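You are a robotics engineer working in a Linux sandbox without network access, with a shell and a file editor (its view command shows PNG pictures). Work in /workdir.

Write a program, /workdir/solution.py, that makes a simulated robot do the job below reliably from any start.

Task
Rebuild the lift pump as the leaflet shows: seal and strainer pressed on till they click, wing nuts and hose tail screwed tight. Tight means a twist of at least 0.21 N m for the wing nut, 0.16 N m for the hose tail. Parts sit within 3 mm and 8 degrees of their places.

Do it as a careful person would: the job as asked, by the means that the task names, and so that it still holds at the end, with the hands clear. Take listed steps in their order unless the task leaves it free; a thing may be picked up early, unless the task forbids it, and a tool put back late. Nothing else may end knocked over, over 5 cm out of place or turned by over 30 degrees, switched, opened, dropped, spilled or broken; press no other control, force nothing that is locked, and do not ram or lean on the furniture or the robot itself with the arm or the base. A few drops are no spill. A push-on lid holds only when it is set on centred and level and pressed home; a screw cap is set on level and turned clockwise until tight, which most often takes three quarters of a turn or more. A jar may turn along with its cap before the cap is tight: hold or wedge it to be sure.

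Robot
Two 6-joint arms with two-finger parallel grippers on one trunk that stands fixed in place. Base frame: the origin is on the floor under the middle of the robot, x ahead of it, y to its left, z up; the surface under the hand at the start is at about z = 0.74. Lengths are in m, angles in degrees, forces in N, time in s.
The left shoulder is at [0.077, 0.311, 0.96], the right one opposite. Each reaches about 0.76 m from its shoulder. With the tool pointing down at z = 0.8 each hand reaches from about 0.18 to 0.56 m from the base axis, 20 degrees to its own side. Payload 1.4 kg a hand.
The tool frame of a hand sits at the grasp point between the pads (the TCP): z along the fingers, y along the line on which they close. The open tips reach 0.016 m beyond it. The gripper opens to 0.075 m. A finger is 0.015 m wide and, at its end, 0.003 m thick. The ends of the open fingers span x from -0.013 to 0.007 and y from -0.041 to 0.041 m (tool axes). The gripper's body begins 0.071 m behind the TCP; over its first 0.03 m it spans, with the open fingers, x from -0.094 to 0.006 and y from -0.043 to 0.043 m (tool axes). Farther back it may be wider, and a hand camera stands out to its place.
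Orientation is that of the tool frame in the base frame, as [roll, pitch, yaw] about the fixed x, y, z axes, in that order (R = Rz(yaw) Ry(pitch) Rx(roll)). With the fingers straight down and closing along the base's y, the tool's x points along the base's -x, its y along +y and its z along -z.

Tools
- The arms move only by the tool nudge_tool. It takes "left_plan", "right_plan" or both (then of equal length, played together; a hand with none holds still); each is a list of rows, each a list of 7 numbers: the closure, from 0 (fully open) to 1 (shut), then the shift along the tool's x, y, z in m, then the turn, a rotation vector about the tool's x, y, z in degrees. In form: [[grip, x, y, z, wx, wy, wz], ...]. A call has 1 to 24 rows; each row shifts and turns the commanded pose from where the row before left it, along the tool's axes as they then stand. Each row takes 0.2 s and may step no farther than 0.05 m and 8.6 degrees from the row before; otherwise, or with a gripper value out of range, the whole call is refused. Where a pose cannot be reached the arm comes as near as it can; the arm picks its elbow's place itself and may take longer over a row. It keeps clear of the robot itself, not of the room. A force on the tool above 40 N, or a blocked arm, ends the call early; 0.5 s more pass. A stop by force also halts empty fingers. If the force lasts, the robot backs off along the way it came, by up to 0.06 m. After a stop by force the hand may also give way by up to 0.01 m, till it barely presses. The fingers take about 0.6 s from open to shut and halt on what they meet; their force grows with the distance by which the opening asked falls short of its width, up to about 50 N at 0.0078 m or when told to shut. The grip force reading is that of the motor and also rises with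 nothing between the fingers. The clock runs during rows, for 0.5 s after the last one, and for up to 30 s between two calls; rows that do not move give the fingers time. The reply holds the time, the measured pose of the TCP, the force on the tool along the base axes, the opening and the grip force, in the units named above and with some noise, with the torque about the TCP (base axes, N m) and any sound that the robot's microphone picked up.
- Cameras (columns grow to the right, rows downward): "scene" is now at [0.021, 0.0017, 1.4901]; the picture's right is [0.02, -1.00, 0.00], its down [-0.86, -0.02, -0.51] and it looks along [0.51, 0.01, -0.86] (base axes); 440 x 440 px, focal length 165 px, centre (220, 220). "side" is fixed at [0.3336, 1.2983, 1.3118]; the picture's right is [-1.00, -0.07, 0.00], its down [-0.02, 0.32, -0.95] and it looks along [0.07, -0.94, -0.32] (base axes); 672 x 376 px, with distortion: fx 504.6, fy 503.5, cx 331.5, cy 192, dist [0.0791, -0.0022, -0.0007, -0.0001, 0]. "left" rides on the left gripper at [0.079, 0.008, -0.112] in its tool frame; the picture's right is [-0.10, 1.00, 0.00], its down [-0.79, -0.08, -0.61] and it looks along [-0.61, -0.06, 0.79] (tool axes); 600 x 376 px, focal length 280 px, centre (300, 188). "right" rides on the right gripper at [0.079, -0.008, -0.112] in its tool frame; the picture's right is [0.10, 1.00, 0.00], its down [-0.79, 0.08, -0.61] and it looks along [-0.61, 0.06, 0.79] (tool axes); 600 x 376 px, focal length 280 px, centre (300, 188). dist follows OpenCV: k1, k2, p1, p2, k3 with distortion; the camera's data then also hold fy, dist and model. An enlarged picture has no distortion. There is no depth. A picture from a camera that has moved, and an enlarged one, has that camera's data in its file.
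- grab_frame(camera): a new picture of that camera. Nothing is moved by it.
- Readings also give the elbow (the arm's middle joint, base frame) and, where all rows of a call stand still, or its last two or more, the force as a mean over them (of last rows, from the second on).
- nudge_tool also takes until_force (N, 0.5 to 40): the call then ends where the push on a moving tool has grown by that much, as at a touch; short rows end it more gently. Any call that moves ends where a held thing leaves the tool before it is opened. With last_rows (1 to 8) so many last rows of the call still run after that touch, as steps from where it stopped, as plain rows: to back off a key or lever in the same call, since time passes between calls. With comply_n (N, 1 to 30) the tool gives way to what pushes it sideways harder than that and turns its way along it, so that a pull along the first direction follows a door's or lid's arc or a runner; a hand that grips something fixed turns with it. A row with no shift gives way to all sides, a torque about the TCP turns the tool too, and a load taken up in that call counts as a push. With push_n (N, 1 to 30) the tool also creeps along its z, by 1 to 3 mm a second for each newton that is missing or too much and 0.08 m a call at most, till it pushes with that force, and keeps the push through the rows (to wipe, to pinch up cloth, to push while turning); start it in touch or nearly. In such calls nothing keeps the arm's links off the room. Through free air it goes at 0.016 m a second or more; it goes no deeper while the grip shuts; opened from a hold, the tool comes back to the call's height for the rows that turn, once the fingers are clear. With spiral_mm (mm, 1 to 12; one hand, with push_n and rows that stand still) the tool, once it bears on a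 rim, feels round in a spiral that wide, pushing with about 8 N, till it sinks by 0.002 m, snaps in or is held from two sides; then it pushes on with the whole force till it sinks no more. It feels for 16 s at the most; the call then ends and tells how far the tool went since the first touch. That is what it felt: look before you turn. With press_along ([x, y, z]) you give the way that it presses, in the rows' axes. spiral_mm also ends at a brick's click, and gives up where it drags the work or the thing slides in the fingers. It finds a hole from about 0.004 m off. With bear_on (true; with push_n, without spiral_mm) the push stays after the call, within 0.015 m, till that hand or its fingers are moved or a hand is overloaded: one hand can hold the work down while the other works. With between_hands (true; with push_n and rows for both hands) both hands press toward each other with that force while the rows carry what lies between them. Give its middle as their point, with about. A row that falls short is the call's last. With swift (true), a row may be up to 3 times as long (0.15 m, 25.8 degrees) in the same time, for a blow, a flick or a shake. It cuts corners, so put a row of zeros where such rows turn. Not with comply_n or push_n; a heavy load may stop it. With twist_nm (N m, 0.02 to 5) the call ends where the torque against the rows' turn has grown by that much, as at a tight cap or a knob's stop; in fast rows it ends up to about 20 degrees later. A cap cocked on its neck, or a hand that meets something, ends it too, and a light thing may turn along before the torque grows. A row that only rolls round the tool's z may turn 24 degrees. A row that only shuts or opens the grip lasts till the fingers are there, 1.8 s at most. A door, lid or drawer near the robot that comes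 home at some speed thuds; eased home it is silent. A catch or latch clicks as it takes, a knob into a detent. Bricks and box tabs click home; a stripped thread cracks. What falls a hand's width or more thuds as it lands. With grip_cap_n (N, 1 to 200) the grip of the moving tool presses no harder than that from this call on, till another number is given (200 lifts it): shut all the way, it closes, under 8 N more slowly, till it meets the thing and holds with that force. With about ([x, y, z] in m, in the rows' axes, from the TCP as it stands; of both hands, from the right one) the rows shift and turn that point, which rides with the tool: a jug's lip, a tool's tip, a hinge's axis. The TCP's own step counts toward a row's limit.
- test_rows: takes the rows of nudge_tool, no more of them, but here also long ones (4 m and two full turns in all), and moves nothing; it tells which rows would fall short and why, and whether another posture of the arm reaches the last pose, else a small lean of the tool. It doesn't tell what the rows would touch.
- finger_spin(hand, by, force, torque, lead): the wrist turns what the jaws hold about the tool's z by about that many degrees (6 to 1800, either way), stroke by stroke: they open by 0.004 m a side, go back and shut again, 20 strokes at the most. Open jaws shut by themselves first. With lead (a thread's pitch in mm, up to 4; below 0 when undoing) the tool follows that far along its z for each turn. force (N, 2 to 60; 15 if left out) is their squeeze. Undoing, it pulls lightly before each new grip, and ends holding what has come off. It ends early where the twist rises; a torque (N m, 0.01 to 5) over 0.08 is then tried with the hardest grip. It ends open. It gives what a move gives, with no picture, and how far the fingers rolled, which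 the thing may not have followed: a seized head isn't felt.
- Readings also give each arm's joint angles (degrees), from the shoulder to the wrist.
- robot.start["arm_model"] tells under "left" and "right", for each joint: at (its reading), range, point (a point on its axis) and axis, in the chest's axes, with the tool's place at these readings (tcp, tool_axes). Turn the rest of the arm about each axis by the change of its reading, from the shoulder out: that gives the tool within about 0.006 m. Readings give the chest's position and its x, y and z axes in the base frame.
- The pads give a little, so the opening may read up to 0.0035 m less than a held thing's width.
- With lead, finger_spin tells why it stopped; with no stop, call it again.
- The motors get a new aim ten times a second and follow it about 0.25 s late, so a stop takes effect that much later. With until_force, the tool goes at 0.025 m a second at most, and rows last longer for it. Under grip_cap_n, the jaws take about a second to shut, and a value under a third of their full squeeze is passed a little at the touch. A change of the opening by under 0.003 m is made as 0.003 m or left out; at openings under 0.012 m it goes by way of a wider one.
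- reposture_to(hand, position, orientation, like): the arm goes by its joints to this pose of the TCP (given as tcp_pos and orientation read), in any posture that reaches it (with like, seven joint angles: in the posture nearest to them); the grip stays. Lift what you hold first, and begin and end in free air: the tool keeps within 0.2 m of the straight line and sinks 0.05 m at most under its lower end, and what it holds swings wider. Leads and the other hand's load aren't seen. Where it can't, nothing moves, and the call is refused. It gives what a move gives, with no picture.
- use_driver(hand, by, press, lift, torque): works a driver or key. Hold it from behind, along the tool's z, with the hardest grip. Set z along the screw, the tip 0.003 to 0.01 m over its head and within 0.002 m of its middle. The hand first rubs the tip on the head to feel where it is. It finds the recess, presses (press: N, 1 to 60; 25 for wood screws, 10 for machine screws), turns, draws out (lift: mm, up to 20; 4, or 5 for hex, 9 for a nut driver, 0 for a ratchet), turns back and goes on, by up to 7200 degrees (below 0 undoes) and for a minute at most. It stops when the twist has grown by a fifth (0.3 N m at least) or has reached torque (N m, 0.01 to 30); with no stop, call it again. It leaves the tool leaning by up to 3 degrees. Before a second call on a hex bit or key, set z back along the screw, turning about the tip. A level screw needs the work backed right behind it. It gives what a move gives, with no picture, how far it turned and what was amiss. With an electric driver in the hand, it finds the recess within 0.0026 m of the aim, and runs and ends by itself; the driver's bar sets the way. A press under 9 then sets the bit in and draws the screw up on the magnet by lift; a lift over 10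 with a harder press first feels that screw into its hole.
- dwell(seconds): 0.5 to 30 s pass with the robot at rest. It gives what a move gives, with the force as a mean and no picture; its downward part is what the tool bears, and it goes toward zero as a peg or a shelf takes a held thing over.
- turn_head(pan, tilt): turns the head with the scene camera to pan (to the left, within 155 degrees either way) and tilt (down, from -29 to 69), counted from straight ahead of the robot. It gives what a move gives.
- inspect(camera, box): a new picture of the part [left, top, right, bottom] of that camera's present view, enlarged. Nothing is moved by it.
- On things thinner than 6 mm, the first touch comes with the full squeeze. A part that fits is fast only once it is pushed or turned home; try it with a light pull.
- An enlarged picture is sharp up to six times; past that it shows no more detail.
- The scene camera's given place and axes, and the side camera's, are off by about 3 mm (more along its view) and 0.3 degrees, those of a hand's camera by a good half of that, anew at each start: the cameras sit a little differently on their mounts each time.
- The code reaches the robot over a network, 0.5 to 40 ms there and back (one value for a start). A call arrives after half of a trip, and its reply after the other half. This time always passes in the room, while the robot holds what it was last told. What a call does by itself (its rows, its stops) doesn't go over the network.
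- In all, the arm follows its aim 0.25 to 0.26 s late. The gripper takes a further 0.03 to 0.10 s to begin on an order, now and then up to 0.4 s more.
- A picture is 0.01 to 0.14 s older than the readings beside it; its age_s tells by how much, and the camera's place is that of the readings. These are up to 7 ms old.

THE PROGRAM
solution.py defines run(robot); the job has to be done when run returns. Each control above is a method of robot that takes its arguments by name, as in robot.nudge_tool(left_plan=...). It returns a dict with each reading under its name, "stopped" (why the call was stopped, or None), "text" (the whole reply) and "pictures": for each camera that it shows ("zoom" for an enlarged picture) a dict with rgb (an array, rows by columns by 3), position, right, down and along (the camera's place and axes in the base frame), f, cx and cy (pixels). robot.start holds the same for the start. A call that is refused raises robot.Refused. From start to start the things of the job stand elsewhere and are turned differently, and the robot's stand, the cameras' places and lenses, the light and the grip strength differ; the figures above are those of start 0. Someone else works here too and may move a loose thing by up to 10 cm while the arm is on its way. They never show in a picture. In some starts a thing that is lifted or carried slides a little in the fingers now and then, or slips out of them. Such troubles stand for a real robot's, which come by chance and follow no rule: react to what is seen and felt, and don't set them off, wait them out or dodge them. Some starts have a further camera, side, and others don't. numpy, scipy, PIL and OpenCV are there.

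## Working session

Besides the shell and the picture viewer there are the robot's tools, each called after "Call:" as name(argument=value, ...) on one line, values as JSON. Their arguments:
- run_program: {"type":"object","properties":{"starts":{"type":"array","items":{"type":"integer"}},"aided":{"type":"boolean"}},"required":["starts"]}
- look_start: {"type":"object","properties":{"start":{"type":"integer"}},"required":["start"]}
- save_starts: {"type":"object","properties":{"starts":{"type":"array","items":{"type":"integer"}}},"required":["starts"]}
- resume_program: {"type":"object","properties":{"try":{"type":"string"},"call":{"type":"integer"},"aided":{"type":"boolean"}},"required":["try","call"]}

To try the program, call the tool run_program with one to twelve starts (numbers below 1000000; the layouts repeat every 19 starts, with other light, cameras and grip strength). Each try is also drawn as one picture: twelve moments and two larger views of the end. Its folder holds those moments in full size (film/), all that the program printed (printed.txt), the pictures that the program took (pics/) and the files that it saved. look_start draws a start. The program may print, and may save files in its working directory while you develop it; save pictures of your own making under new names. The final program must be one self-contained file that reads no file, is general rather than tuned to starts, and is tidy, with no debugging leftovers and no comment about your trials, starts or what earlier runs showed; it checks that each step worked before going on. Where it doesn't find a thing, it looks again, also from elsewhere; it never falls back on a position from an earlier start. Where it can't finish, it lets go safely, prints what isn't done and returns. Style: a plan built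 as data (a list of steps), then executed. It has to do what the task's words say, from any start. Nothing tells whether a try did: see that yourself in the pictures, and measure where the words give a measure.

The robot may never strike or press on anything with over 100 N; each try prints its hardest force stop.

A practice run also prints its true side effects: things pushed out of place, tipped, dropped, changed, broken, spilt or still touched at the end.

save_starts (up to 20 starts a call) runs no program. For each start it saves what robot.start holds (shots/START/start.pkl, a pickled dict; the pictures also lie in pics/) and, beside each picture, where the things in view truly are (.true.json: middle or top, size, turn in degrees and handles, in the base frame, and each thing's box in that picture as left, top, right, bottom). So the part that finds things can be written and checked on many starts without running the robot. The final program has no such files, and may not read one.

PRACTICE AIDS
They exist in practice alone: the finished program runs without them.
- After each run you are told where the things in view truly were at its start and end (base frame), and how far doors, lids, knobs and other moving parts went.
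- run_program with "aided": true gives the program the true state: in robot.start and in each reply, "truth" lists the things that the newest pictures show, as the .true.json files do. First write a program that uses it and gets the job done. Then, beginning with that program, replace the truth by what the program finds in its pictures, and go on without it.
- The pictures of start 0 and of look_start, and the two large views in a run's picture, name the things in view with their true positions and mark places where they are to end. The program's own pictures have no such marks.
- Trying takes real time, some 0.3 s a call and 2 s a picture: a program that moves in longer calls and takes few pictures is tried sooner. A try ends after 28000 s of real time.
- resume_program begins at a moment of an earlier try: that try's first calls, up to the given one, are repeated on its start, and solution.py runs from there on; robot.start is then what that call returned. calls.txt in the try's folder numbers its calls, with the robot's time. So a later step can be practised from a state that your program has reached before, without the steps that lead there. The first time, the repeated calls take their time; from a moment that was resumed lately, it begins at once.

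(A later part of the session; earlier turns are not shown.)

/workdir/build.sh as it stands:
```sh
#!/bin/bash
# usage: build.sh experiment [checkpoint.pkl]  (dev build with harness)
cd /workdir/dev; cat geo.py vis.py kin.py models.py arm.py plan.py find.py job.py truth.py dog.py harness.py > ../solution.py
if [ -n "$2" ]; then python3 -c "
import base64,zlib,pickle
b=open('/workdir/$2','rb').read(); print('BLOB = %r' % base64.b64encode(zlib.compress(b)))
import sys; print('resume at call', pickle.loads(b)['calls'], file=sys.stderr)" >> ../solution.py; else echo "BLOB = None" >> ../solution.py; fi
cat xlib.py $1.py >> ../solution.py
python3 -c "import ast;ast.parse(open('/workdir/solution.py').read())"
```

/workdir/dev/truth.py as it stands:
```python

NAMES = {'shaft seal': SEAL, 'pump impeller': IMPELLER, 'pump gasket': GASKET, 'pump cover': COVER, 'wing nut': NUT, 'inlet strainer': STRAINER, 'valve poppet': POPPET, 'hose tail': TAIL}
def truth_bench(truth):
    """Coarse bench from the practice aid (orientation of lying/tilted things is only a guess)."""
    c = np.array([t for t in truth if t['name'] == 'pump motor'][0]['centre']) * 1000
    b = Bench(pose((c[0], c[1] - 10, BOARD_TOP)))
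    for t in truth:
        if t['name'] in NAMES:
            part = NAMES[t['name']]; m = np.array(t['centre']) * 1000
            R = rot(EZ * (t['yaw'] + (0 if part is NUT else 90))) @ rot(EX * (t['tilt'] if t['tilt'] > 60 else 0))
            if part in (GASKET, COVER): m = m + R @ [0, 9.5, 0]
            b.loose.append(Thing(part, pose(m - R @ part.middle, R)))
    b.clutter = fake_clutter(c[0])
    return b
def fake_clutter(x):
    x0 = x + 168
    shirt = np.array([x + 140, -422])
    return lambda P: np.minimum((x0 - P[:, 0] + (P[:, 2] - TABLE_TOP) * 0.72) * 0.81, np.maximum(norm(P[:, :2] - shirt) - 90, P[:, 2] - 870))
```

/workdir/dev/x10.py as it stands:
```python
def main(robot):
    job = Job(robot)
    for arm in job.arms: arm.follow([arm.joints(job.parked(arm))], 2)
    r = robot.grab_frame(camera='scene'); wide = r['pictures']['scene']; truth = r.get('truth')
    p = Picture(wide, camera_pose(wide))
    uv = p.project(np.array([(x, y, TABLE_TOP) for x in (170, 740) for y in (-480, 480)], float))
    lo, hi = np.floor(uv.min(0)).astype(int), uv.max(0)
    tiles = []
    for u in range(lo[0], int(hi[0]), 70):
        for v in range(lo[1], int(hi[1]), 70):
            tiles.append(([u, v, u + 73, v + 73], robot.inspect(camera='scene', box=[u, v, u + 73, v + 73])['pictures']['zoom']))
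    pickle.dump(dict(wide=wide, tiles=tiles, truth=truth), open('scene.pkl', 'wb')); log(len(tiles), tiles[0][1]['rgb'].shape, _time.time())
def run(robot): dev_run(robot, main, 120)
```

Call:
run_program(starts=[0,1,2,3,4,5,6,7,8,9], aided=true)

```text
start 0: the program ran to its end; ended at 2 s after 11 calls; force stops 0; side effects: none; picture: runs/020_start0/film.png
truly, at the start (base frame, m): pump impeller middle [0.42, 0.2, 0.769], turned -90.0 degrees; pump gasket middle [0.53, 0.184, 0.764], turned -90.0 degrees; pump cover middle [0.346, -0.003, 0.761], turned 7.0 degrees; valve poppet middle [0.463, 0.265, 0.773], turned -56.0 degrees; shaft seal middle [0.42, 0.135, 0.765], turned -90.0 degrees; wing nut middle [0.634, -0.166, 0.746], turned 55.0 degrees; wing nut middle [0.576, -0.045, 0.761], turned -156.0 degrees; wing nut middle [0.373, -0.25, 0.761], turned 33.0 degrees; inlet strainer middle [0.566, -0.254, 0.765], turned 16.0 degrees; hose tail middle [0.355, 0.33, 0.758], turned 46.0 degrees; pump motor middle [0.495, 0.03, 0.797], turned -90.0 degrees; lift pump kit board middle [0.495, 0.02, 0.753], turned -90.0 degrees
truly, at the end (base frame, m): pump impeller middle [0.42, 0.2, 0.769], turned -90.0 degrees; pump gasket middle [0.53, 0.184, 0.764], turned -90.0 degrees; pump cover middle [0.346, -0.003, 0.761], turned 7.0 degrees; valve poppet middle [0.463, 0.265, 0.773], turned -56.0 degrees; shaft seal middle [0.42, 0.135, 0.765], turned -90.0 degrees; wing nut middle [0.634, -0.166, 0.746], turned 55.0 degrees; wing nut middle [0.576, -0.045, 0.761], turned -156.0 degrees; wing nut middle [0.373, -0.25, 0.761], turned 33.0 degrees; inlet strainer middle [0.566, -0.254, 0.765], turned 16.0 degrees; hose tail middle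 [0.355, 0.33, 0.758], turned 46.0 degrees; orange t-shirt middle [0.634, -0.422, 0.777], its own corners (two of the hem, then the upper outer ends) [[0.562, -0.421, 0.741], [0.633, -0.408, 0.742], [0.686, -0.511, 0.741], [0.585, -0.348, 0.742]], the middle of its top edge [0.723, -0.433, 0.745], 18% lying open

start 1: the program ran to its end; ended at 2 s after 11 calls; force stops 0; side effects: none; picture: runs/020_start1/film.png
truly, at the start (base frame, m): pump impeller middle [0.42, 0.25, 0.769], turned -90.0 degrees; pump gasket middle [0.53, 0.234, 0.764], turned -90.0 degrees; pump cover middle [0.593, -0.157, 0.766], turned -10.0 degrees; valve poppet middle [0.61, 0.358, 0.773], turned 148.0 degrees; shaft seal middle [0.42, 0.185, 0.765], turned -90.0 degrees; wing nut middle [0.493, -0.103, 0.761], turned -164.0 degrees; wing nut middle [0.323, 0.01, 0.747], turned -26.0 degrees; wing nut middle [0.402, -0.111, 0.761], turned -21.0 degrees; inlet strainer middle [0.344, -0.129, 0.751], turned -68.0 degrees; hose tail middle [0.568, 0.312, 0.772], turned 95.0 degrees; pump motor middle [0.495, 0.08, 0.797], turned -90.0 degrees; lift pump kit board middle [0.495, 0.07, 0.753], turned -90.0 degrees
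truly, at the end (base frame, m): pump impeller middle [0.42, 0.25, 0.769], turned -90.0 degrees; pump gasket middle [0.53, 0.234, 0.764], turned -90.0 degrees; pump cover middle [0.593, -0.157, 0.766], turned -10.0 degrees; valve poppet middle [0.61, 0.358, 0.773], turned 148.0 degrees; shaft seal middle [0.42, 0.185, 0.765], turned -90.0 degrees; wing nut middle [0.493, -0.103, 0.761], turned -164.0 degrees; wing nut middle [0.323, 0.01, 0.747], turned -26.0 degrees; wing nut middle [0.402, -0.111, 0.761], turned -21.0 degrees; inlet strainer middle [0.344, -0.129, 0.751], turned -68.0 degrees; hose tail middle [0.568, 0.312, 0.772], turned 95.0 degrees; orange t-shirt middle [0.634, -0.372, 0.777], its own corners (two of the hem, then the upper outer ends) [[0.563, -0.371, 0.741], [0.633, -0.358, 0.742], [0.686, -0.461, 0.741], [0.585, -0.298, 0.742]], the middle of its top edge [0.723, -0.383, 0.745], 18% lying open; pump motor middle [0.495, 0.08, 0.797], turned -90.0 degrees; lift pump kit board middle [0.495, 0.07, 0.753], turned -90.0 degrees

start 2: the program ran to its end; ended at 2 s after 11 calls; force stops 0; side effects: none; picture: runs/020_start2/film.png
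truly, at the start (base frame, m): pump impeller middle [0.42, 0.15, 0.769], turned -90.0 degrees; pump gasket middle [0.53, 0.134, 0.764], turned -90.0 degrees; pump cover middle [0.367, -0.227, 0.766], turned 114.0 degrees; valve poppet middle [0.519, 0.246, 0.773], turned -74.0 degrees; shaft seal middle [0.42, 0.085, 0.765], turned -90.0 degrees; wing nut middle [0.325, 0.088, 0.747], turned -122.0 degrees; wing nut middle [0.442, -0.339, 0.747], turned 68.0 degrees; wing nut middle [0.32, -0.054, 0.747], turned 82.0 degrees; inlet strainer middle [0.46, -0.215, 0.765], turned 76.0 degrees; hose tail middle [0.421, 0.287, 0.758], turned -1.0 degrees; pump motor middle [0.495, -0.02, 0.797], turned -90.0 degrees; lift pump kit board middle [0.495, -0.03, 0.753], turned -90.0 degrees
truly, at the end (base frame, m): pump impeller middle [0.42, 0.15, 0.769], turned -90.0 degrees; pump gasket middle [0.53, 0.134, 0.764], turned -90.0 degrees; pump cover middle [0.367, -0.227, 0.766], turned 114.0 degrees; valve poppet middle [0.519, 0.246, 0.773], turned -74.0 degrees; shaft seal middle [0.42, 0.085, 0.765], turned -90.0 degrees; wing nut middle [0.325, 0.088, 0.747], turned -122.0 degrees; wing nut middle [0.442, -0.339, 0.747], turned 68.0 degrees; wing nut middle [0.32, -0.054, 0.747], turned 82.0 degrees; inlet strainer middle [0.46, -0.215, 0.765], turned 76.0 degrees; hose tail middle [0.421, 0.287, 0.758], turned -1.0 degrees; orange t-shirt middle [0.634, -0.472, 0.777], its own corners (two of the hem, then the upper outer ends) [[0.562, -0.471, 0.741], [0.633, -0.458, 0.742], [0.686, -0.561, 0.741], [0.585, -0.398, 0.742]], the middle of its top edge [0.723, -0.483, 0.745], 18% lying open; pump motor middle [0.495, -0.02, 0.797], turned -90.0 degrees

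start 3: the program ran to its end; ended at 2 s after 15 calls; force stops 0; side effects: none; picture: runs/020_start3/film.png
truly, at the start (base frame, m): pump impeller middle [0.42, 0.15, 0.769], turned -90.0 degrees; pump gasket middle [0.53, 0.134, 0.764], turned -90.0 degrees; pump cover middle [0.33, -0.041, 0.757], turned -136.0 degrees; valve poppet middle [0.343, 0.207, 0.759], turned 71.0 degrees; shaft seal middle [0.42, 0.085, 0.765], turned -90.0 degrees; wing nut middle [0.631, -0.098, 0.749], turned -103.0 degrees; wing nut middle [0.539, -0.344, 0.747], turned -11.0 degrees; wing nut middle [0.451, -0.258, 0.761], turned 142.0 degrees; inlet strainer middle [0.582, -0.241, 0.765], turned 124.0 degrees; hose tail middle [0.641, 0.225, 0.758], turned 81.0 degrees; pump motor middle [0.495, -0.02, 0.797], turned -90.0 degrees; lift pump kit board middle [0.495, -0.03, 0.753], turned -90.0 degrees
truly, at the end (base frame, m): pump impeller middle [0.42, 0.15, 0.769], turned -90.0 degrees; pump gasket middle [0.53, 0.134, 0.764], turned -90.0 degrees; pump cover middle [0.33, -0.041, 0.757], turned -136.0 degrees; valve poppet middle [0.343, 0.207, 0.759], turned 71.0 degrees; shaft seal middle [0.42, 0.085, 0.765], turned -90.0 degrees; wing nut middle [0.631, -0.098, 0.749], turned -103.0 degrees; wing nut middle [0.539, -0.344, 0.747], turned -11.0 degrees; wing nut middle [0.451, -0.258, 0.761], turned 142.0 degrees; inlet strainer middle [0.582, -0.241, 0.765], turned 124.0 degrees; hose tail middle [0.641, 0.225, 0.758], turned 81.0 degrees; orange t-shirt middle [0.634, -0.472, 0.777], its own corners (two of the hem, then the upper outer ends) [[0.562, -0.471, 0.741], [0.633, -0.458, 0.742], [0.686, -0.561, 0.741], [0.585, -0.398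, 0.742]], the middle of its top edge [0.723, -0.483, 0.745], 18% lying open; pump motor middle [0.495, -0.02, 0.797], turned -90.0 degrees

start 4: the program ran to its end; ended at 2 s after 15 calls; force stops 0; side effects: none; picture: runs/020_start4/film.png
truly, at the start (base frame, m): pump impeller middle [0.37, 0.2, 0.769], turned -90.0 degrees; pump gasket middle [0.48, 0.184, 0.764], turned -90.0 degrees; pump cover middle [0.312, 0.016, 0.764], turned -28.0 degrees; valve poppet middle [0.42, 0.254, 0.773], turned -34.0 degrees; shaft seal middle [0.37, 0.135, 0.765], turned -90.0 degrees; wing nut middle [0.292, -0.219, 0.747], turned 30.0 degrees; wing nut middle [0.391, -0.287, 0.747], turned -81.0 degrees; wing nut middle [0.561, -0.239, 0.761], turned 6.0 degrees; inlet strainer middle [0.292, -0.089, 0.751], turned 120.0 degrees; hose tail middle [0.615, 0.292, 0.753], turned 81.0 degrees; pump motor middle [0.445, 0.03, 0.797], turned -90.0 degrees; lift pump kit board middle [0.445, 0.02, 0.753], turned -90.0 degrees
truly, at the end (base frame, m): pump impeller middle [0.37, 0.2, 0.769], turned -90.0 degrees; pump gasket middle [0.48, 0.184, 0.764], turned -90.0 degrees; pump cover middle [0.312, 0.016, 0.764], turned -28.0 degrees; valve poppet middle [0.42, 0.254, 0.773], turned -34.0 degrees; shaft seal middle [0.37, 0.135, 0.765], turned -90.0 degrees; wing nut middle [0.292, -0.219, 0.747], turned 30.0 degrees; wing nut middle [0.391, -0.287, 0.747], turned -81.0 degrees; wing nut middle [0.561, -0.239, 0.761], turned 6.0 degrees; inlet strainer middle [0.292, -0.089, 0.751], turned 120.0 degrees; hose tail middle [0.615, 0.292, 0.753], turned 81.0 degrees; orange t-shirt middle [0.584, -0.422, 0.777], its own corners (two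 of the hem, then the upper outer ends) [[0.512, -0.421, 0.741], [0.583, -0.408, 0.742], [0.636, -0.511, 0.741], [0.535, -0.348, 0.742]], the middle of its top edge [0.673, -0.433, 0.745], 18% lying open; pump motor middle [0.445, 0.03, 0.797], turned -90.0 degrees; lift pump kit board middle [0.445, 0.02, 0.753], turned -90.0 degrees

start 5: the program ran to its end; ended at 3 s after 11 calls; force stops 0; side effects: none; picture: runs/020_start5/film.png
truly, at the start (base frame, m): pump impeller middle [0.32, 0.2, 0.769], turned -90.0 degrees; pump gasket middle [0.43, 0.184, 0.764], turned -90.0 degrees; pump cover middle [0.332, -0.224, 0.766], turned -43.0 degrees; valve poppet middle [0.244, 0.236, 0.759], turned -81.0 degrees; shaft seal middle [0.32, 0.135, 0.765], turned -90.0 degrees; wing nut middle [0.242, -0.118, 0.747], turned -136.0 degrees; wing nut middle [0.5, -0.057, 0.761], turned 166.0 degrees; wing nut middle [0.28, -0.071, 0.761], turned -131.0 degrees; inlet strainer middle [0.489, 0.061, 0.765], turned -13.0 degrees; hose tail middle [0.512, 0.251, 0.772], turned 131.0 degrees; pump motor middle [0.395, 0.03, 0.797], turned -90.0 degrees; lift pump kit board middle [0.395, 0.02, 0.753], turned -90.0 degrees; lift pump leaflet middle [0.662, -0.006, 0.873], turned -94.0 degrees
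truly, at the end (base frame, m): pump impeller middle [0.32, 0.2, 0.769], turned -90.0 degrees; pump gasket middle [0.43, 0.184, 0.764], turned -90.0 degrees; pump cover middle [0.332, -0.224, 0.766], turned -43.0 degrees; valve poppet middle [0.244, 0.236, 0.759], turned -81.0 degrees; shaft seal middle [0.32, 0.135, 0.765], turned -90.0 degrees; wing nut middle [0.242, -0.118, 0.747], turned -136.0 degrees; wing nut middle [0.5, -0.057, 0.761], turned 166.0 degrees; wing nut middle [0.28, -0.071, 0.761], turned -131.0 degrees; inlet strainer middle [0.489, 0.061, 0.765], turned -13.0 degrees; hose tail middle [0.512, 0.251, 0.772], turned 131.0 degrees; orange t-shirt middle [0.534, -0.422, 0.777], its own corners (two of the hem, then the upper outer ends) [[0.462, -0.421, 0.741], [0.533, -0.408, 0.742], [0.586, -0.511, 0.741], [0.485, -0.348, 0.742]], the middle of its top edge [0.623, -0.433, 0.745], 18% lying open; pump motor middle [0.395, 0.03, 0.797], turned -90.0 degrees; lift pump kit board middle [0.395, 0.02, 0.753], turned -90.0 degrees

start 6: the program ran to its end; ended at 2 s after 11 calls; force stops 0; side effects: none; picture: runs/020_start6/film.png
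truly, at the start (base frame, m): pump impeller middle [0.32, 0.2, 0.769], turned -90.0 degrees; pump gasket middle [0.43, 0.184, 0.764], turned -90.0 degrees; pump cover middle [0.354, -0.285, 0.762], turned -161.0 degrees; valve poppet middle [0.412, 0.297, 0.773], turned -99.0 degrees; shaft seal middle [0.32, 0.135, 0.765], turned -90.0 degrees; wing nut middle [0.507, 0.136, 0.761], turned 90.0 degrees; wing nut middle [0.533, -0.108, 0.749], turned -89.0 degrees; wing nut middle [0.233, -0.224, 0.747], turned -63.0 degrees; inlet strainer middle [0.239, -0.072, 0.751], turned -6.0 degrees; hose tail middle [0.488, 0.271, 0.772], turned -66.0 degrees; pump motor middle [0.395, 0.03, 0.797], turned -90.0 degrees; lift pump kit board middle [0.395, 0.02, 0.753], turned -90.0 degrees; lift pump leaflet middle [0.666, 0.012, 0.873], turned -91.0 degrees; orange t-shirt middle [0.534, -0.422, 0.777], its own corners (two of the hem, then the upper outer ends) [[0.462, -0.421, 0.741], [0.533, -0.408, 0.742], [0.586, -0.511, 0.741], [0.485, -0.348, 0.742]], the middle of its top edge [0.623, -0.433, 0.745], 18% lying open
truly, at the end (base frame, m): pump impeller middle [0.32, 0.2, 0.769], turned -90.0 degrees; pump gasket middle [0.43, 0.184, 0.764], turned -90.0 degrees; pump cover middle [0.354, -0.285, 0.762], turned -161.0 degrees; valve poppet middle [0.412, 0.297, 0.773], turned -99.0 degrees; shaft seal middle [0.32, 0.135, 0.765], turned -90.0 degrees; wing nut middle [0.507, 0.136, 0.761], turned 90.0 degrees; wing nut middle [0.533, -0.108, 0.749], turned -89.0 degrees; wing nut middle [0.233, -0.224, 0.747], turned -63.0 degrees; inlet strainer middle [0.239, -0.072, 0.751], turned -6.0 degrees; hose tail middle [0.488, 0.271, 0.772], turned -66.0 degrees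; orange t-shirt middle [0.534, -0.422, 0.777], its own corners (two of the hem, then the upper outer ends) [[0.462, -0.421, 0.741], [0.533, -0.408, 0.742], [0.586, -0.511, 0.741], [0.485, -0.348, 0.742]], the middle of its top edge [0.623, -0.433, 0.745], 18% lying open; pump motor middle [0.395, 0.03, 0.797], turned -90.0 degrees; lift pump kit board middle [0.395, 0.02, 0.753], turned -90.0 degrees

start 7: the program ran to its end; ended at 3 s after 15 calls; force stops 0; side effects: none; picture: runs/020_start7/film.png
truly, at the start (base frame, m): pump impeller middle [0.27, 0.2, 0.769], turned -90.0 degrees; pump gasket middle [0.38, 0.184, 0.764], turned -90.0 degrees; pump cover middle [0.201, 0.006, 0.761], turned -167.0 degrees; valve poppet middle [0.254, 0.362, 0.759], turned -21.0 degrees; shaft seal middle [0.27, 0.135, 0.765], turned -90.0 degrees; wing nut middle [0.201, -0.167, 0.747], turned 136.0 degrees; wing nut middle [0.438, 0.072, 0.761], turned 49.0 degrees; wing nut middle [0.227, -0.087, 0.761], turned -23.0 degrees; inlet strainer middle [0.313, -0.086, 0.765], turned -179.0 degrees; hose tail middle [0.491, 0.267, 0.763], turned 156.0 degrees; pump motor middle [0.345, 0.03, 0.797], turned -90.0 degrees; lift pump kit board middle [0.345, 0.02, 0.753], turned -90.0 degrees; lift pump leaflet middle [0.633, -0.025, 0.873], turned -84.0 degrees
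truly, at the end (base frame, m): pump impeller middle [0.27, 0.2, 0.769], turned -90.0 degrees; pump gasket middle [0.38, 0.184, 0.764], turned -90.0 degrees; pump cover middle [0.201, 0.006, 0.761], turned -167.0 degrees; valve poppet middle [0.254, 0.362, 0.759], turned -21.0 degrees; shaft seal middle [0.27, 0.135, 0.765], turned -90.0 degrees; wing nut middle [0.201, -0.167, 0.747], turned 136.0 degrees; wing nut middle [0.438, 0.072, 0.761], turned 49.0 degrees; wing nut middle [0.227, -0.087, 0.761], turned -23.0 degrees; inlet strainer middle [0.313, -0.086, 0.765], turned -179.0 degrees; hose tail middle [0.491, 0.267, 0.763], turned 156.0 degrees; orange t-shirt middle [0.484, -0.422, 0.777], its own corners (two of the hem, then the upper outer ends) [[0.412, -0.421, 0.741], [0.483, -0.408, 0.742], [0.536, -0.511, 0.741], [0.435, -0.348, 0.742]], the middle of its top edge [0.573, -0.433, 0.745], 18% lying open; pump motor middle [0.345, 0.03, 0.797], turned -90.0 degrees; lift pump kit board middle [0.345, 0.02, 0.753], turned -90.0 degrees

start 8: the program ran to its end; ended at 3 s after 16 calls; force stops 0; side effects: none; picture: runs/020_start8/film.png
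truly, at the start (base frame, m): pump impeller middle [0.32, 0.2, 0.769], turned -90.0 degrees; pump gasket middle [0.43, 0.184, 0.764], turned -90.0 degrees; pump cover middle [0.394, -0.115, 0.766], turned -88.0 degrees; valve poppet middle [0.243, 0.292, 0.759], turned -168.0 degrees; shaft seal middle [0.32, 0.135, 0.765], turned -90.0 degrees; wing nut middle [0.252, 0.193, 0.747], turned 56.0 degrees; wing nut middle [0.338, -0.268, 0.761], turned -153.0 degrees; wing nut middle [0.506, -0.055, 0.761], turned 180.0 degrees; inlet strainer middle [0.246, -0.225, 0.751], turned 101.0 degrees; hose tail middle [0.346, 0.331, 0.763], turned 8.0 degrees; pump motor middle [0.395, 0.03, 0.797], turned -90.0 degrees; lift pump kit board middle [0.395, 0.02, 0.753], turned -90.0 degrees; orange t-shirt middle [0.534, -0.422, 0.777], its own corners (two of the hem, then the upper outer ends) [[0.462, -0.421, 0.741], [0.533, -0.408, 0.742], [0.586, -0.511, 0.741], [0.485, -0.348, 0.742]], the middle of its top edge [0.623, -0.433, 0.745], 18% lying open
truly, at the end (base frame, m): pump impeller middle [0.32, 0.2, 0.769], turned -90.0 degrees; pump gasket middle [0.43, 0.184, 0.764], turned -90.0 degrees; pump cover middle [0.394, -0.115, 0.766], turned -88.0 degrees; valve poppet middle [0.243, 0.292, 0.759], turned -168.0 degrees; shaft seal middle [0.32, 0.135, 0.765], turned -90.0 degrees; wing nut middle [0.252, 0.193, 0.747], turned 56.0 degrees; wing nut middle [0.338, -0.268, 0.761], turned -153.0 degrees; wing nut middle [0.506, -0.055, 0.761], turned 180.0 degrees; inlet strainer middle [0.246, -0.225, 0.751], turned 101.0 degrees; hose tail middle [0.346, 0.331, 0.763], turned 8.0 degrees; orange t-shirt middle [0.534, -0.422, 0.777], its own corners (two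 of the hem, then the upper outer ends) [[0.462, -0.421, 0.741], [0.533, -0.408, 0.742], [0.586, -0.511, 0.741], [0.485, -0.348, 0.742]], the middle of its top edge [0.623, -0.433, 0.745], 18% lying open; pump motor middle [0.395, 0.03, 0.797], turned -90.0 degrees; lift pump kit board middle [0.395, 0.02, 0.753], turned -90.0 degrees
line 1277, in main
    tiles.append(([u, v, u + 73, v + 73], robot.inspect(camera='scene', box=[u, v, u + 73, v + 73])['pictures']['zoom']))
                                          ~~~~~~~~~~~~~^^^^^^^^^^^^^^^^^^^^^^^^^^^^^^^^^^^^^^^^^^^^
  File "solution.py", line 1131, in call
    r = f(**k); _CALLS[0] += 1; _NOW[0] = r.get('time_s', _NOW[0]); self.last = r
           ~~~~~~~~~~~~^^
Refused: 442 is not a number from 0 to 440

start 9: the program ran to its end; ended at 2 s after 11 calls; force stops 0; side effects: none; picture: runs/020_start9/film.png
truly, at the start (base frame, m): pump impeller middle [0.42, 0.2, 0.769], turned -90.0 degrees; pump gasket middle [0.53, 0.184, 0.764], turned -90.0 degrees; pump cover middle [0.507, -0.162, 0.766], turned -40.0 degrees; valve poppet middle [0.632, 0.304, 0.759], turned 95.0 degrees; shaft seal middle [0.42, 0.135, 0.765], turned -90.0 degrees; wing nut middle [0.348, -0.201, 0.747], turned 9.0 degrees; wing nut middle [0.386, -0.094, 0.761], turned -94.0 degrees; wing nut middle [0.346, -0.28, 0.747], turned 70.0 degrees; inlet strainer middle [0.459, -0.295, 0.751], turned -129.0 degrees; hose tail middle [0.575, 0.257, 0.772], turned 103.0 degrees; pump motor middle [0.495, 0.03, 0.797], turned -90.0 degrees; lift pump kit board middle [0.495, 0.02, 0.753], turned -90.0 degrees
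truly, at the end (base frame, m): pump impeller middle [0.42, 0.2, 0.769], turned -90.0 degrees; pump gasket middle [0.53, 0.184, 0.764], turned -90.0 degrees; pump cover middle [0.507, -0.162, 0.766], turned -40.0 degrees; valve poppet middle [0.632, 0.304, 0.759], turned 95.0 degrees; shaft seal middle [0.42, 0.135, 0.765], turned -90.0 degrees; wing nut middle [0.348, -0.201, 0.747], turned 9.0 degrees; wing nut middle [0.386, -0.094, 0.761], turned -94.0 degrees; wing nut middle [0.346, -0.28, 0.747], turned 70.0 degrees; inlet strainer middle [0.459, -0.295, 0.751], turned -129.0 degrees; hose tail middle [0.575, 0.257, 0.772], turned 103.0 degrees; orange t-shirt middle [0.634, -0.422, 0.777], its own corners (two of the hem, then the upper outer ends) [[0.562, -0.421, 0.741], [0.633, -0.408, 0.742], [0.686, -0.511, 0.741], [0.585, -0.348, 0.742]], the middle of its top edge [0.723, -0.433, 0.745], 18% lying open; pump motor middle [0.495, 0.03, 0.797], turned -90.0 degrees
```

```bash
cd /workdir; for i in 0 1 2 3 4 5 6 7 9; do cat runs/020_start$i/log.txt | tail -1; done
sed -i 's/            tiles.append((/            u, v = int(np.clip(u, 0, 367)), int(np.clip(v, 0, 367)); tiles.append((/' dev/x10.py; ./build.sh x10
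```

```text
[ 11   2.2    6] 8 (440, 440, 3) 1798863360.326497
[ 11   2.3    5] 8 (440, 440, 3) 1798863359.790171
[ 11   2.1    5] 8 (440, 440, 3) 1798863359.7204258
[ 15   2.2    6] 12 (440, 440, 3) 1798863375.9445755
[ 15   2.1    6] 12 (440, 440, 3) 1798863344.6943364
[ 11   2.5    5] 8 (440, 440, 3) 1798863344.1060967
[ 11   2.3    5] 8 (440, 440, 3) 1798863344.0625737
[ 15   2.3    6] 12 (440, 440, 3) 1798863344.9813793
[ 11   2.2    5] 8 (440, 440, 3) 1798863374.1517735
```

Call:
run_program(starts=[8,10,11,12,13,14,15,16,17,18], aided=true)

```text
start 8: the program ran to its end; ended at 3 s after 18 calls; force stops 0; side effects: none; picture: runs/021_start8/film.png
truly, at the start (base frame, m): pump impeller middle [0.32, 0.2, 0.769], turned -90.0 degrees; pump gasket middle [0.43, 0.184, 0.764], turned -90.0 degrees; pump cover middle [0.394, -0.115, 0.766], turned -88.0 degrees; valve poppet middle [0.243, 0.292, 0.759], turned -168.0 degrees; shaft seal middle [0.32, 0.135, 0.765], turned -90.0 degrees; wing nut middle [0.252, 0.193, 0.747], turned 56.0 degrees; wing nut middle [0.338, -0.268, 0.761], turned -153.0 degrees; wing nut middle [0.506, -0.055, 0.761], turned 180.0 degrees; inlet strainer middle [0.246, -0.225, 0.751], turned 101.0 degrees; hose tail middle [0.346, 0.331, 0.763], turned 8.0 degrees; pump motor middle [0.395, 0.03, 0.797], turned -90.0 degrees; lift pump kit board middle [0.395, 0.02, 0.753], turned -90.0 degrees; orange t-shirt middle [0.534, -0.422, 0.777], its own corners (two of the hem, then the upper outer ends) [[0.462, -0.421, 0.741], [0.533, -0.408, 0.742], [0.586, -0.511, 0.741], [0.485, -0.348, 0.742]], the middle of its top edge [0.623, -0.433, 0.745], 18% lying open
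truly, at the end (base frame, m): pump impeller middle [0.32, 0.2, 0.769], turned -90.0 degrees; pump gasket middle [0.43, 0.184, 0.764], turned -90.0 degrees; pump cover middle [0.394, -0.115, 0.766], turned -88.0 degrees; valve poppet middle [0.243, 0.292, 0.759], turned -168.0 degrees; shaft seal middle [0.32, 0.135, 0.765], turned -90.0 degrees; wing nut middle [0.252, 0.193, 0.747], turned 56.0 degrees; wing nut middle [0.338, -0.268, 0.761], turned -153.0 degrees; wing nut middle [0.506, -0.055, 0.761], turned 180.0 degrees; inlet strainer middle [0.246, -0.225, 0.751], turned 101.0 degrees; hose tail middle [0.346, 0.331, 0.763], turned 8.0 degrees; orange t-shirt middle [0.534, -0.422, 0.777], its own corners (two of the hem, then the upper outer ends) [[0.462, -0.421, 0.741], [0.533, -0.408, 0.742], [0.586, -0.511, 0.741], [0.485, -0.348, 0.742]], the middle of its top edge [0.623, -0.433, 0.745], 18% lying open; pump motor middle [0.395, 0.03, 0.797], turned -90.0 degrees; lift pump kit board middle [0.395, 0.02, 0.753], turned -90.0 degrees

start 10: the program ran to its end; ended at 2 s after 11 calls; force stops 0; side effects: none; picture: runs/021_start10/film.png
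truly, at the start (base frame, m): pump impeller middle [0.37, 0.15, 0.769], turned -90.0 degrees; pump gasket middle [0.48, 0.134, 0.764], turned -90.0 degrees; pump cover middle [0.314, -0.025, 0.766], turned -176.0 degrees; valve poppet middle [0.457, 0.323, 0.759], turned -57.0 degrees; shaft seal middle [0.37, 0.085, 0.765], turned -90.0 degrees; wing nut middle [0.335, -0.214, 0.761], turned -13.0 degrees; wing nut middle [0.294, -0.12, 0.747], turned 86.0 degrees; wing nut middle [0.303, -0.259, 0.747], turned -19.0 degrees; inlet strainer middle [0.407, -0.342, 0.751], turned 22.0 degrees; hose tail middle [0.373, 0.307, 0.758], turned 123.0 degrees; pump motor middle [0.445, -0.02, 0.797], turned -90.0 degrees; lift pump kit board middle [0.445, -0.03, 0.753], turned -90.0 degrees
truly, at the end (base frame, m): pump impeller middle [0.37, 0.15, 0.769], turned -90.0 degrees; pump gasket middle [0.48, 0.134, 0.764], turned -90.0 degrees; pump cover middle [0.314, -0.025, 0.766], turned -176.0 degrees; valve poppet middle [0.457, 0.323, 0.759], turned -57.0 degrees; shaft seal middle [0.37, 0.085, 0.765], turned -90.0 degrees; wing nut middle [0.335, -0.214, 0.761], turned -13.0 degrees; wing nut middle [0.294, -0.12, 0.747], turned 86.0 degrees; wing nut middle [0.303, -0.259, 0.747], turned -19.0 degrees; inlet strainer middle [0.407, -0.342, 0.751], turned 22.0 degrees; hose tail middle [0.373, 0.307, 0.758], turned 123.0 degrees; orange t-shirt middle [0.584, -0.472, 0.777], its own corners (two of the hem, then the upper outer ends) [[0.512, -0.471, 0.741], [0.583, -0.458, 0.742], [0.636, -0.561, 0.741], [0.535, -0.398, 0.742]], the middle of its top edge [0.673, -0.483, 0.745], 18% lying open; pump motor middle [0.445, -0.02, 0.797], turned -90.0 degrees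; lift pump kit board middle [0.445, -0.03, 0.753], turned -90.0 degrees

start 11: the program ran to its end; ended at 2 s after 11 calls; force stops 0; side effects: none; picture: runs/021_start11/film.png
truly, at the start (base frame, m): pump impeller middle [0.37, 0.2, 0.769], turned -90.0 degrees; pump gasket middle [0.48, 0.184, 0.764], turned -90.0 degrees; pump cover middle [0.295, -0.2, 0.761], turned -174.0 degrees; valve poppet middle [0.553, 0.34, 0.747], turned -7.0 degrees; shaft seal middle [0.37, 0.135, 0.765], turned -90.0 degrees; wing nut middle [0.428, -0.106, 0.761], turned -109.0 degrees; wing nut middle [0.472, -0.266, 0.761], turned -38.0 degrees; wing nut middle [0.323, -0.05, 0.761], turned 23.0 degrees; inlet strainer middle [0.557, -0.058, 0.765], turned 73.0 degrees; hose tail middle [0.339, 0.279, 0.772], turned -145.0 degrees; pump motor middle [0.445, 0.03, 0.797], turned -90.0 degrees; lift pump kit board middle [0.445, 0.02, 0.753], turned -90.0 degrees; orange t-shirt middle [0.584, -0.422, 0.777], its own corners (two of the hem, then the upper outer ends) [[0.512, -0.421, 0.741], [0.583, -0.408, 0.742], [0.636, -0.511, 0.741], [0.535, -0.348, 0.742]], the middle of its top edge [0.673, -0.433, 0.745], 18% lying open; lift pump leaflet middle [0.713, -0.011, 0.873], turned -92.0 degrees
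truly, at the end (base frame, m): pump impeller middle [0.37, 0.2, 0.769], turned -90.0 degrees; pump gasket middle [0.48, 0.184, 0.764], turned -90.0 degrees; pump cover middle [0.295, -0.2, 0.761], turned -174.0 degrees; valve poppet middle [0.553, 0.34, 0.747], turned -7.0 degrees; shaft seal middle [0.37, 0.135, 0.765], turned -90.0 degrees; wing nut middle [0.428, -0.106, 0.761], turned -109.0 degrees; wing nut middle [0.472, -0.266, 0.761], turned -38.0 degrees; wing nut middle [0.323, -0.05, 0.761], turned 23.0 degrees; inlet strainer middle [0.557, -0.058, 0.765], turned 73.0 degrees; hose tail middle [0.339, 0.279, 0.772], turned -145.0 degrees; orange t-shirt middle [0.584, -0.422, 0.777], its own corners (two of the hem, then the upper outer ends) [[0.512, -0.421, 0.741], [0.583, -0.408, 0.742], [0.636, -0.511, 0.741], [0.535, -0.348, 0.742]], the middle of its top edge [0.673, -0.433, 0.745], 18% lying open; pump motor middle [0.445, 0.03, 0.797], turned -90.0 degrees

start 12: the program ran to its end; ended at 2 s after 11 calls; force stops 0; side effects: none; picture: runs/021_start12/film.png
truly, at the start (base frame, m): pump impeller middle [0.42, 0.25, 0.769], turned -90.0 degrees; pump gasket middle [0.53, 0.234, 0.764], turned -90.0 degrees; pump cover middle [0.588, -0.179, 0.766], turned -112.0 degrees; valve poppet middle [0.655, 0.33, 0.747], turned 91.0 degrees; shaft seal middle [0.42, 0.185, 0.765], turned -90.0 degrees; wing nut middle [0.551, -0.027, 0.761], turned 8.0 degrees; wing nut middle [0.572, 0.14, 0.761], turned 122.0 degrees; wing nut middle [0.503, -0.172, 0.761], turned 61.0 degrees; inlet strainer middle [0.432, -0.256, 0.751], turned -88.0 degrees; hose tail middle [0.332, 0.354, 0.758], turned -3.0 degrees; pump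 motor middle [0.495, 0.08, 0.797], turned -90.0 degrees; lift pump kit board middle [0.495, 0.07, 0.753], turned -90.0 degrees
truly, at the end (base frame, m): pump impeller middle [0.42, 0.25, 0.769], turned -90.0 degrees; pump gasket middle [0.53, 0.234, 0.764], turned -90.0 degrees; pump cover middle [0.588, -0.179, 0.766], turned -112.0 degrees; valve poppet middle [0.655, 0.33, 0.747], turned 91.0 degrees; shaft seal middle [0.42, 0.185, 0.765], turned -90.0 degrees; wing nut middle [0.551, -0.027, 0.761], turned 8.0 degrees; wing nut middle [0.572, 0.14, 0.761], turned 122.0 degrees; wing nut middle [0.503, -0.172, 0.761], turned 61.0 degrees; inlet strainer middle [0.432, -0.256, 0.751], turned -88.0 degrees; hose tail middle [0.332, 0.354, 0.758], turned -3.0 degrees; orange t-shirt middle [0.634, -0.372, 0.777], its own corners (two of the hem, then the upper outer ends) [[0.563, -0.371, 0.741], [0.633, -0.358, 0.742], [0.686, -0.461, 0.741], [0.585, -0.298, 0.742]], the middle of its top edge [0.723, -0.383, 0.745], 18% lying open; pump motor middle [0.495, 0.08, 0.797], turned -90.0 degrees; lift pump kit board middle [0.495, 0.07, 0.753], turned -90.0 degrees

start 13: the program ran to its end; ended at 3 s after 11 calls; force stops 0; side effects: none; picture: runs/021_start13/film.png
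truly, at the start (base frame, m): pump impeller middle [0.32, 0.2, 0.769], turned -90.0 degrees; pump gasket middle [0.43, 0.184, 0.764], turned -90.0 degrees; pump cover middle [0.248, -0.141, 0.761], turned -7.0 degrees; valve poppet middle [0.251, 0.322, 0.759], turned 6.0 degrees; shaft seal middle [0.32, 0.135, 0.765], turned -90.0 degrees; wing nut middle [0.238, -0.223, 0.747], turned -112.0 degrees; wing nut middle [0.471, -0.304, 0.747], turned 168.0 degrees; wing nut middle [0.285, -0.291, 0.747], turned -179.0 degrees; inlet strainer middle [0.504, -0.252, 0.765], turned 60.0 degrees; hose tail middle [0.477, 0.265, 0.772], turned 177.0 degrees; pump motor middle [0.395, 0.03, 0.797], turned -90.0 degrees; lift pump kit board middle [0.395, 0.02, 0.753], turned -90.0 degrees; orange t-shirt middle [0.534, -0.422, 0.777], its own corners (two of the hem, then the upper outer ends) [[0.462, -0.421, 0.741], [0.533, -0.408, 0.742], [0.586, -0.511, 0.741], [0.485, -0.348, 0.742]], the middle of its top edge [0.623, -0.433, 0.745], 18% lying open; lift pump leaflet middle [0.679, -0.025, 0.873], turned -90.0 degrees
truly, at the end (base frame, m): pump impeller middle [0.32, 0.2, 0.769], turned -90.0 degrees; pump gasket middle [0.43, 0.184, 0.764], turned -90.0 degrees; pump cover middle [0.248, -0.141, 0.761], turned -7.0 degrees; valve poppet middle [0.251, 0.322, 0.759], turned 6.0 degrees; shaft seal middle [0.32, 0.135, 0.765], turned -90.0 degrees; wing nut middle [0.238, -0.223, 0.747], turned -112.0 degrees; wing nut middle [0.471, -0.304, 0.747], turned 168.0 degrees; wing nut middle [0.285, -0.291, 0.747], turned -179.0 degrees; inlet strainer middle [0.504, -0.252, 0.765], turned 60.0 degrees; hose tail middle [0.477, 0.265, 0.772], turned 177.0 degrees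; orange t-shirt middle [0.534, -0.422, 0.777], its own corners (two of the hem, then the upper outer ends) [[0.462, -0.421, 0.741], [0.533, -0.408, 0.742], [0.586, -0.511, 0.741], [0.485, -0.348, 0.742]], the middle of its top edge [0.623, -0.433, 0.745], 18% lying open; pump motor middle [0.395, 0.03, 0.797], turned -90.0 degrees; lift pump kit board middle [0.395, 0.02, 0.753], turned -90.0 degrees

start 14: the program ran to its end; ended at 2 s after 11 calls; force stops 0; side effects: none; picture: runs/021_start14/film.png
truly, at the start (base frame, m): pump impeller middle [0.42, 0.15, 0.769], turned -90.0 degrees; pump gasket middle [0.53, 0.134, 0.764], turned -90.0 degrees; pump cover middle [0.545, -0.191, 0.766], turned -90.0 degrees; valve poppet middle [0.604, 0.201, 0.773], turned 5.0 degrees; shaft seal middle [0.42, 0.085, 0.765], turned -90.0 degrees; wing nut middle [0.397, -0.359, 0.747], turned -176.0 degrees; wing nut middle [0.403, -0.271, 0.761], turned 108.0 degrees; wing nut middle [0.608, -0.031, 0.761], turned -142.0 degrees; inlet strainer middle [0.598, 0.043, 0.765], turned -133.0 degrees; hose tail middle [0.426, 0.303, 0.758], turned 2.0 degrees; pump motor middle [0.495, -0.02, 0.797], turned -90.0 degrees; lift pump kit board middle [0.495, -0.03, 0.753], turned -90.0 degrees
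truly, at the end (base frame, m): pump impeller middle [0.42, 0.15, 0.769], turned -90.0 degrees; pump gasket middle [0.53, 0.134, 0.764], turned -90.0 degrees; pump cover middle [0.545, -0.191, 0.766], turned -90.0 degrees; valve poppet middle [0.604, 0.201, 0.773], turned 5.0 degrees; shaft seal middle [0.42, 0.085, 0.765], turned -90.0 degrees; wing nut middle [0.397, -0.359, 0.747], turned -176.0 degrees; wing nut middle [0.403, -0.271, 0.761], turned 108.0 degrees; wing nut middle [0.608, -0.031, 0.761], turned -142.0 degrees; inlet strainer middle [0.598, 0.043, 0.765], turned -133.0 degrees; hose tail middle [0.426, 0.303, 0.758], turned 2.0 degrees; orange t-shirt middle [0.634, -0.472, 0.777], its own corners (two of the hem, then the upper outer ends) [[0.562, -0.471, 0.741], [0.633, -0.458, 0.742], [0.686, -0.561, 0.741], [0.585, -0.398, 0.742]], the middle of its top edge [0.723, -0.483, 0.745], 18% lying open; pump motor middle [0.495, -0.02, 0.797], turned -90.0 degrees

start 15: the program ran to its end; ended at 2 s after 11 calls; force stops 0; side effects: none; picture: runs/021_start15/film.png
truly, at the start (base frame, m): pump impeller middle [0.47, 0.2, 0.769], turned -90.0 degrees; pump gasket middle [0.58, 0.184, 0.764], turned -90.0 degrees; pump cover middle [0.392, -0.032, 0.757], turned 78.0 degrees; valve poppet middle [0.654, 0.324, 0.759], turned -160.0 degrees; shaft seal middle [0.47, 0.135, 0.765], turned -90.0 degrees; wing nut middle [0.404, -0.141, 0.747], turned -18.0 degrees; wing nut middle [0.63, -0.249, 0.761], turned -76.0 degrees; wing nut middle [0.501, -0.201, 0.761], turned -112.0 degrees; inlet strainer middle [0.361, -0.229, 0.751], turned 104.0 degrees; hose tail middle [0.618, 0.268, 0.772], turned 111.0 degrees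; pump motor middle [0.545, 0.03, 0.797], turned -90.0 degrees; lift pump kit board middle [0.545, 0.02, 0.753], turned -90.0 degrees
truly, at the end (base frame, m): pump impeller middle [0.47, 0.2, 0.769], turned -90.0 degrees; pump gasket middle [0.58, 0.184, 0.764], turned -90.0 degrees; pump cover middle [0.392, -0.032, 0.757], turned 78.0 degrees; valve poppet middle [0.654, 0.324, 0.759], turned -160.0 degrees; shaft seal middle [0.47, 0.135, 0.765], turned -90.0 degrees; wing nut middle [0.404, -0.141, 0.747], turned -18.0 degrees; wing nut middle [0.63, -0.249, 0.761], turned -76.0 degrees; wing nut middle [0.501, -0.201, 0.761], turned -112.0 degrees; inlet strainer middle [0.361, -0.229, 0.751], turned 104.0 degrees; hose tail middle [0.618, 0.268, 0.772], turned 111.0 degrees; orange t-shirt middle [0.684, -0.422, 0.777], its own corners (two of the hem, then the upper outer ends) [[0.612, -0.421, 0.741], [0.683, -0.408, 0.742], [0.736, -0.511, 0.741], [0.635, -0.348, 0.742]], the middle of its top edge [0.773, -0.433, 0.745], 18% lying open

start 16: the program ran to its end; ended at 3 s after 11 calls; force stops 0; side effects: none; picture: runs/021_start16/film.png
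truly, at the start (base frame, m): pump impeller middle [0.27, 0.2, 0.769], turned -90.0 degrees; pump gasket middle [0.38, 0.184, 0.764], turned -90.0 degrees; pump cover middle [0.388, -0.243, 0.766], turned -106.0 degrees; valve poppet middle [0.304, 0.365, 0.759], turned 46.0 degrees; shaft seal middle [0.27, 0.135, 0.765], turned -90.0 degrees; wing nut middle [0.462, 0.117, 0.761], turned 9.0 degrees; wing nut middle [0.234, -0.062, 0.761], turned -76.0 degrees; wing nut middle [0.169, 0.032, 0.747], turned 100.0 degrees; inlet strainer middle [0.511, -0.03, 0.751], turned -139.0 degrees; hose tail middle [0.462, 0.331, 0.758], turned 40.0 degrees; pump motor middle [0.345, 0.03, 0.797], turned -90.0 degrees; lift pump kit board middle [0.345, 0.02, 0.753], turned -90.0 degrees; lift pump leaflet middle [0.629, -0.004, 0.873], turned -95.0 degrees; orange t-shirt middle [0.484, -0.422, 0.777], its own corners (two of the hem, then the upper outer ends) [[0.412, -0.421, 0.741], [0.483, -0.408, 0.742], [0.536, -0.511, 0.741], [0.435, -0.348, 0.742]], the middle of its top edge [0.573, -0.433, 0.745], 18% lying open
truly, at the end (base frame, m): pump impeller middle [0.27, 0.2, 0.769], turned -90.0 degrees; pump gasket middle [0.38, 0.184, 0.764], turned -90.0 degrees; pump cover middle [0.388, -0.243, 0.766], turned -106.0 degrees; valve poppet middle [0.304, 0.365, 0.759], turned 46.0 degrees; shaft seal middle [0.27, 0.135, 0.765], turned -90.0 degrees; wing nut middle [0.462, 0.117, 0.761], turned 9.0 degrees; wing nut middle [0.234, -0.062, 0.761], turned -76.0 degrees; wing nut middle [0.169, 0.032, 0.747], turned 100.0 degrees; inlet strainer middle [0.511, -0.03, 0.751], turned -139.0 degrees; hose tail middle [0.462, 0.331, 0.758], turned 40.0 degrees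; orange t-shirt middle [0.484, -0.422, 0.777], its own corners (two of the hem, then the upper outer ends) [[0.412, -0.421, 0.741], [0.483, -0.408, 0.742], [0.536, -0.511, 0.741], [0.435, -0.348, 0.742]], the middle of its top edge [0.573, -0.433, 0.745], 18% lying open; pump motor middle [0.345, 0.03, 0.797], turned -90.0 degrees; lift pump kit board middle [0.345, 0.02, 0.753], turned -90.0 degrees

start 17: the program ran to its end; ended at 3 s after 11 calls; force stops 0; side effects: none; picture: runs/021_start17/film.png
truly, at the start (base frame, m): pump impeller middle [0.32, 0.2, 0.769], turned -90.0 degrees; pump gasket middle [0.43, 0.184, 0.764], turned -90.0 degrees; pump cover middle [0.221, -0.244, 0.757], turned -147.0 degrees; valve poppet middle [0.441, 0.258, 0.773], turned -173.0 degrees; shaft seal middle [0.32, 0.135, 0.765], turned -90.0 degrees; wing nut middle [0.255, 0.07, 0.747], turned 94.0 degrees; wing nut middle [0.444, -0.066, 0.761], turned -30.0 degrees; wing nut middle [0.364, -0.297, 0.747], turned 0.0 degrees; inlet strainer middle [0.37, -0.099, 0.765], turned 98.0 degrees; hose tail middle [0.359, 0.355, 0.752], turned -100.0 degrees; pump motor middle [0.395, 0.03, 0.797], turned -90.0 degrees; lift pump kit board middle [0.395, 0.02, 0.753], turned -90.0 degrees; orange t-shirt middle [0.534, -0.422, 0.777], its own corners (two of the hem, then the upper outer ends) [[0.462, -0.421, 0.741], [0.533, -0.408, 0.742], [0.586, -0.511, 0.741], [0.485, -0.348, 0.742]], the middle of its top edge [0.623, -0.433, 0.745], 18% lying open; lift pump leaflet middle [0.671, -0.027, 0.873], turned -80.0 degrees
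truly, at the end (base frame, m): pump impeller middle [0.32, 0.2, 0.769], turned -90.0 degrees; pump gasket middle [0.43, 0.184, 0.764], turned -90.0 degrees; pump cover middle [0.221, -0.244, 0.757], turned -147.0 degrees; valve poppet middle [0.441, 0.258, 0.773], turned -173.0 degrees; shaft seal middle [0.32, 0.135, 0.765], turned -90.0 degrees; wing nut middle [0.255, 0.07, 0.747], turned 94.0 degrees; wing nut middle [0.444, -0.066, 0.761], turned -30.0 degrees; wing nut middle [0.364, -0.297, 0.747], turned 0.0 degrees; inlet strainer middle [0.37, -0.099, 0.765], turned 98.0 degrees; hose tail middle [0.359, 0.355, 0.752], turned -100.0 degrees; orange t-shirt middle [0.534, -0.422, 0.777], its own corners (two of the hem, then the upper outer ends) [[0.462, -0.421, 0.741], [0.533, -0.408, 0.742], [0.586, -0.511, 0.741], [0.485, -0.348, 0.742]], the middle of its top edge [0.623, -0.433, 0.745], 18% lying open; pump motor middle [0.395, 0.03, 0.797], turned -90.0 degrees; lift pump kit board middle [0.395, 0.02, 0.753], turned -90.0 degrees

start 18: the program ran to its end; ended at 2 s after 11 calls; force stops 0; side effects: none; picture: runs/021_start18/film.png
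truly, at the start (base frame, m): pump impeller middle [0.32, 0.15, 0.769], turned -90.0 degrees; pump gasket middle [0.43, 0.134, 0.764], turned -90.0 degrees; pump cover middle [0.414, -0.236, 0.766], turned -16.0 degrees; valve poppet middle [0.516, 0.253, 0.773], turned 147.0 degrees; shaft seal middle [0.32, 0.085, 0.765], turned -90.0 degrees; wing nut middle [0.242, -0.194, 0.747], turned 171.0 degrees; wing nut middle [0.297, 0.01, 0.761], turned 27.0 degrees; wing nut middle [0.248, -0.129, 0.747], turned -167.0 degrees; inlet strainer middle [0.308, -0.353, 0.751], turned 41.0 degrees; hose tail middle [0.331, 0.244, 0.772], turned -14.0 degrees; pump motor middle [0.395, -0.02, 0.797], turned -90.0 degrees; lift pump kit board middle [0.395, -0.03, 0.753], turned -90.0 degrees; orange t-shirt middle [0.534, -0.472, 0.777], its own corners (two of the hem, then the upper outer ends) [[0.462, -0.471, 0.741], [0.533, -0.458, 0.742], [0.586, -0.561, 0.741], [0.485, -0.398, 0.742]], the middle of its top edge [0.623, -0.483, 0.745], 18% lying open; lift pump leaflet middle [0.662, -0.093, 0.873], turned -91.0 degrees
truly, at the end (base frame, m): pump impeller middle [0.32, 0.15, 0.769], turned -90.0 degrees; pump gasket middle [0.43, 0.134, 0.764], turned -90.0 degrees; pump cover middle [0.414, -0.236, 0.766], turned -16.0 degrees; valve poppet middle [0.516, 0.253, 0.773], turned 147.0 degrees; shaft seal middle [0.32, 0.085, 0.765], turned -90.0 degrees; wing nut middle [0.242, -0.194, 0.747], turned 171.0 degrees; wing nut middle [0.297, 0.01, 0.761], turned 27.0 degrees; wing nut middle [0.248, -0.129, 0.747], turned -167.0 degrees; inlet strainer middle [0.308, -0.353, 0.751], turned 41.0 degrees; hose tail middle [0.331, 0.244, 0.772], turned -14.0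 degrees; orange t-shirt middle [0.534, -0.472, 0.777], its own corners (two of the hem, then the upper outer ends) [[0.462, -0.471, 0.741], [0.533, -0.458, 0.742], [0.586, -0.561, 0.741], [0.485, -0.398, 0.742]], the middle of its top edge [0.623, -0.483, 0.745], 18% lying open; pump motor middle [0.395, -0.02, 0.797], turned -90.0 degrees; lift pump kit board middle [0.395, -0.03, 0.753], turned -90.0 degrees
```

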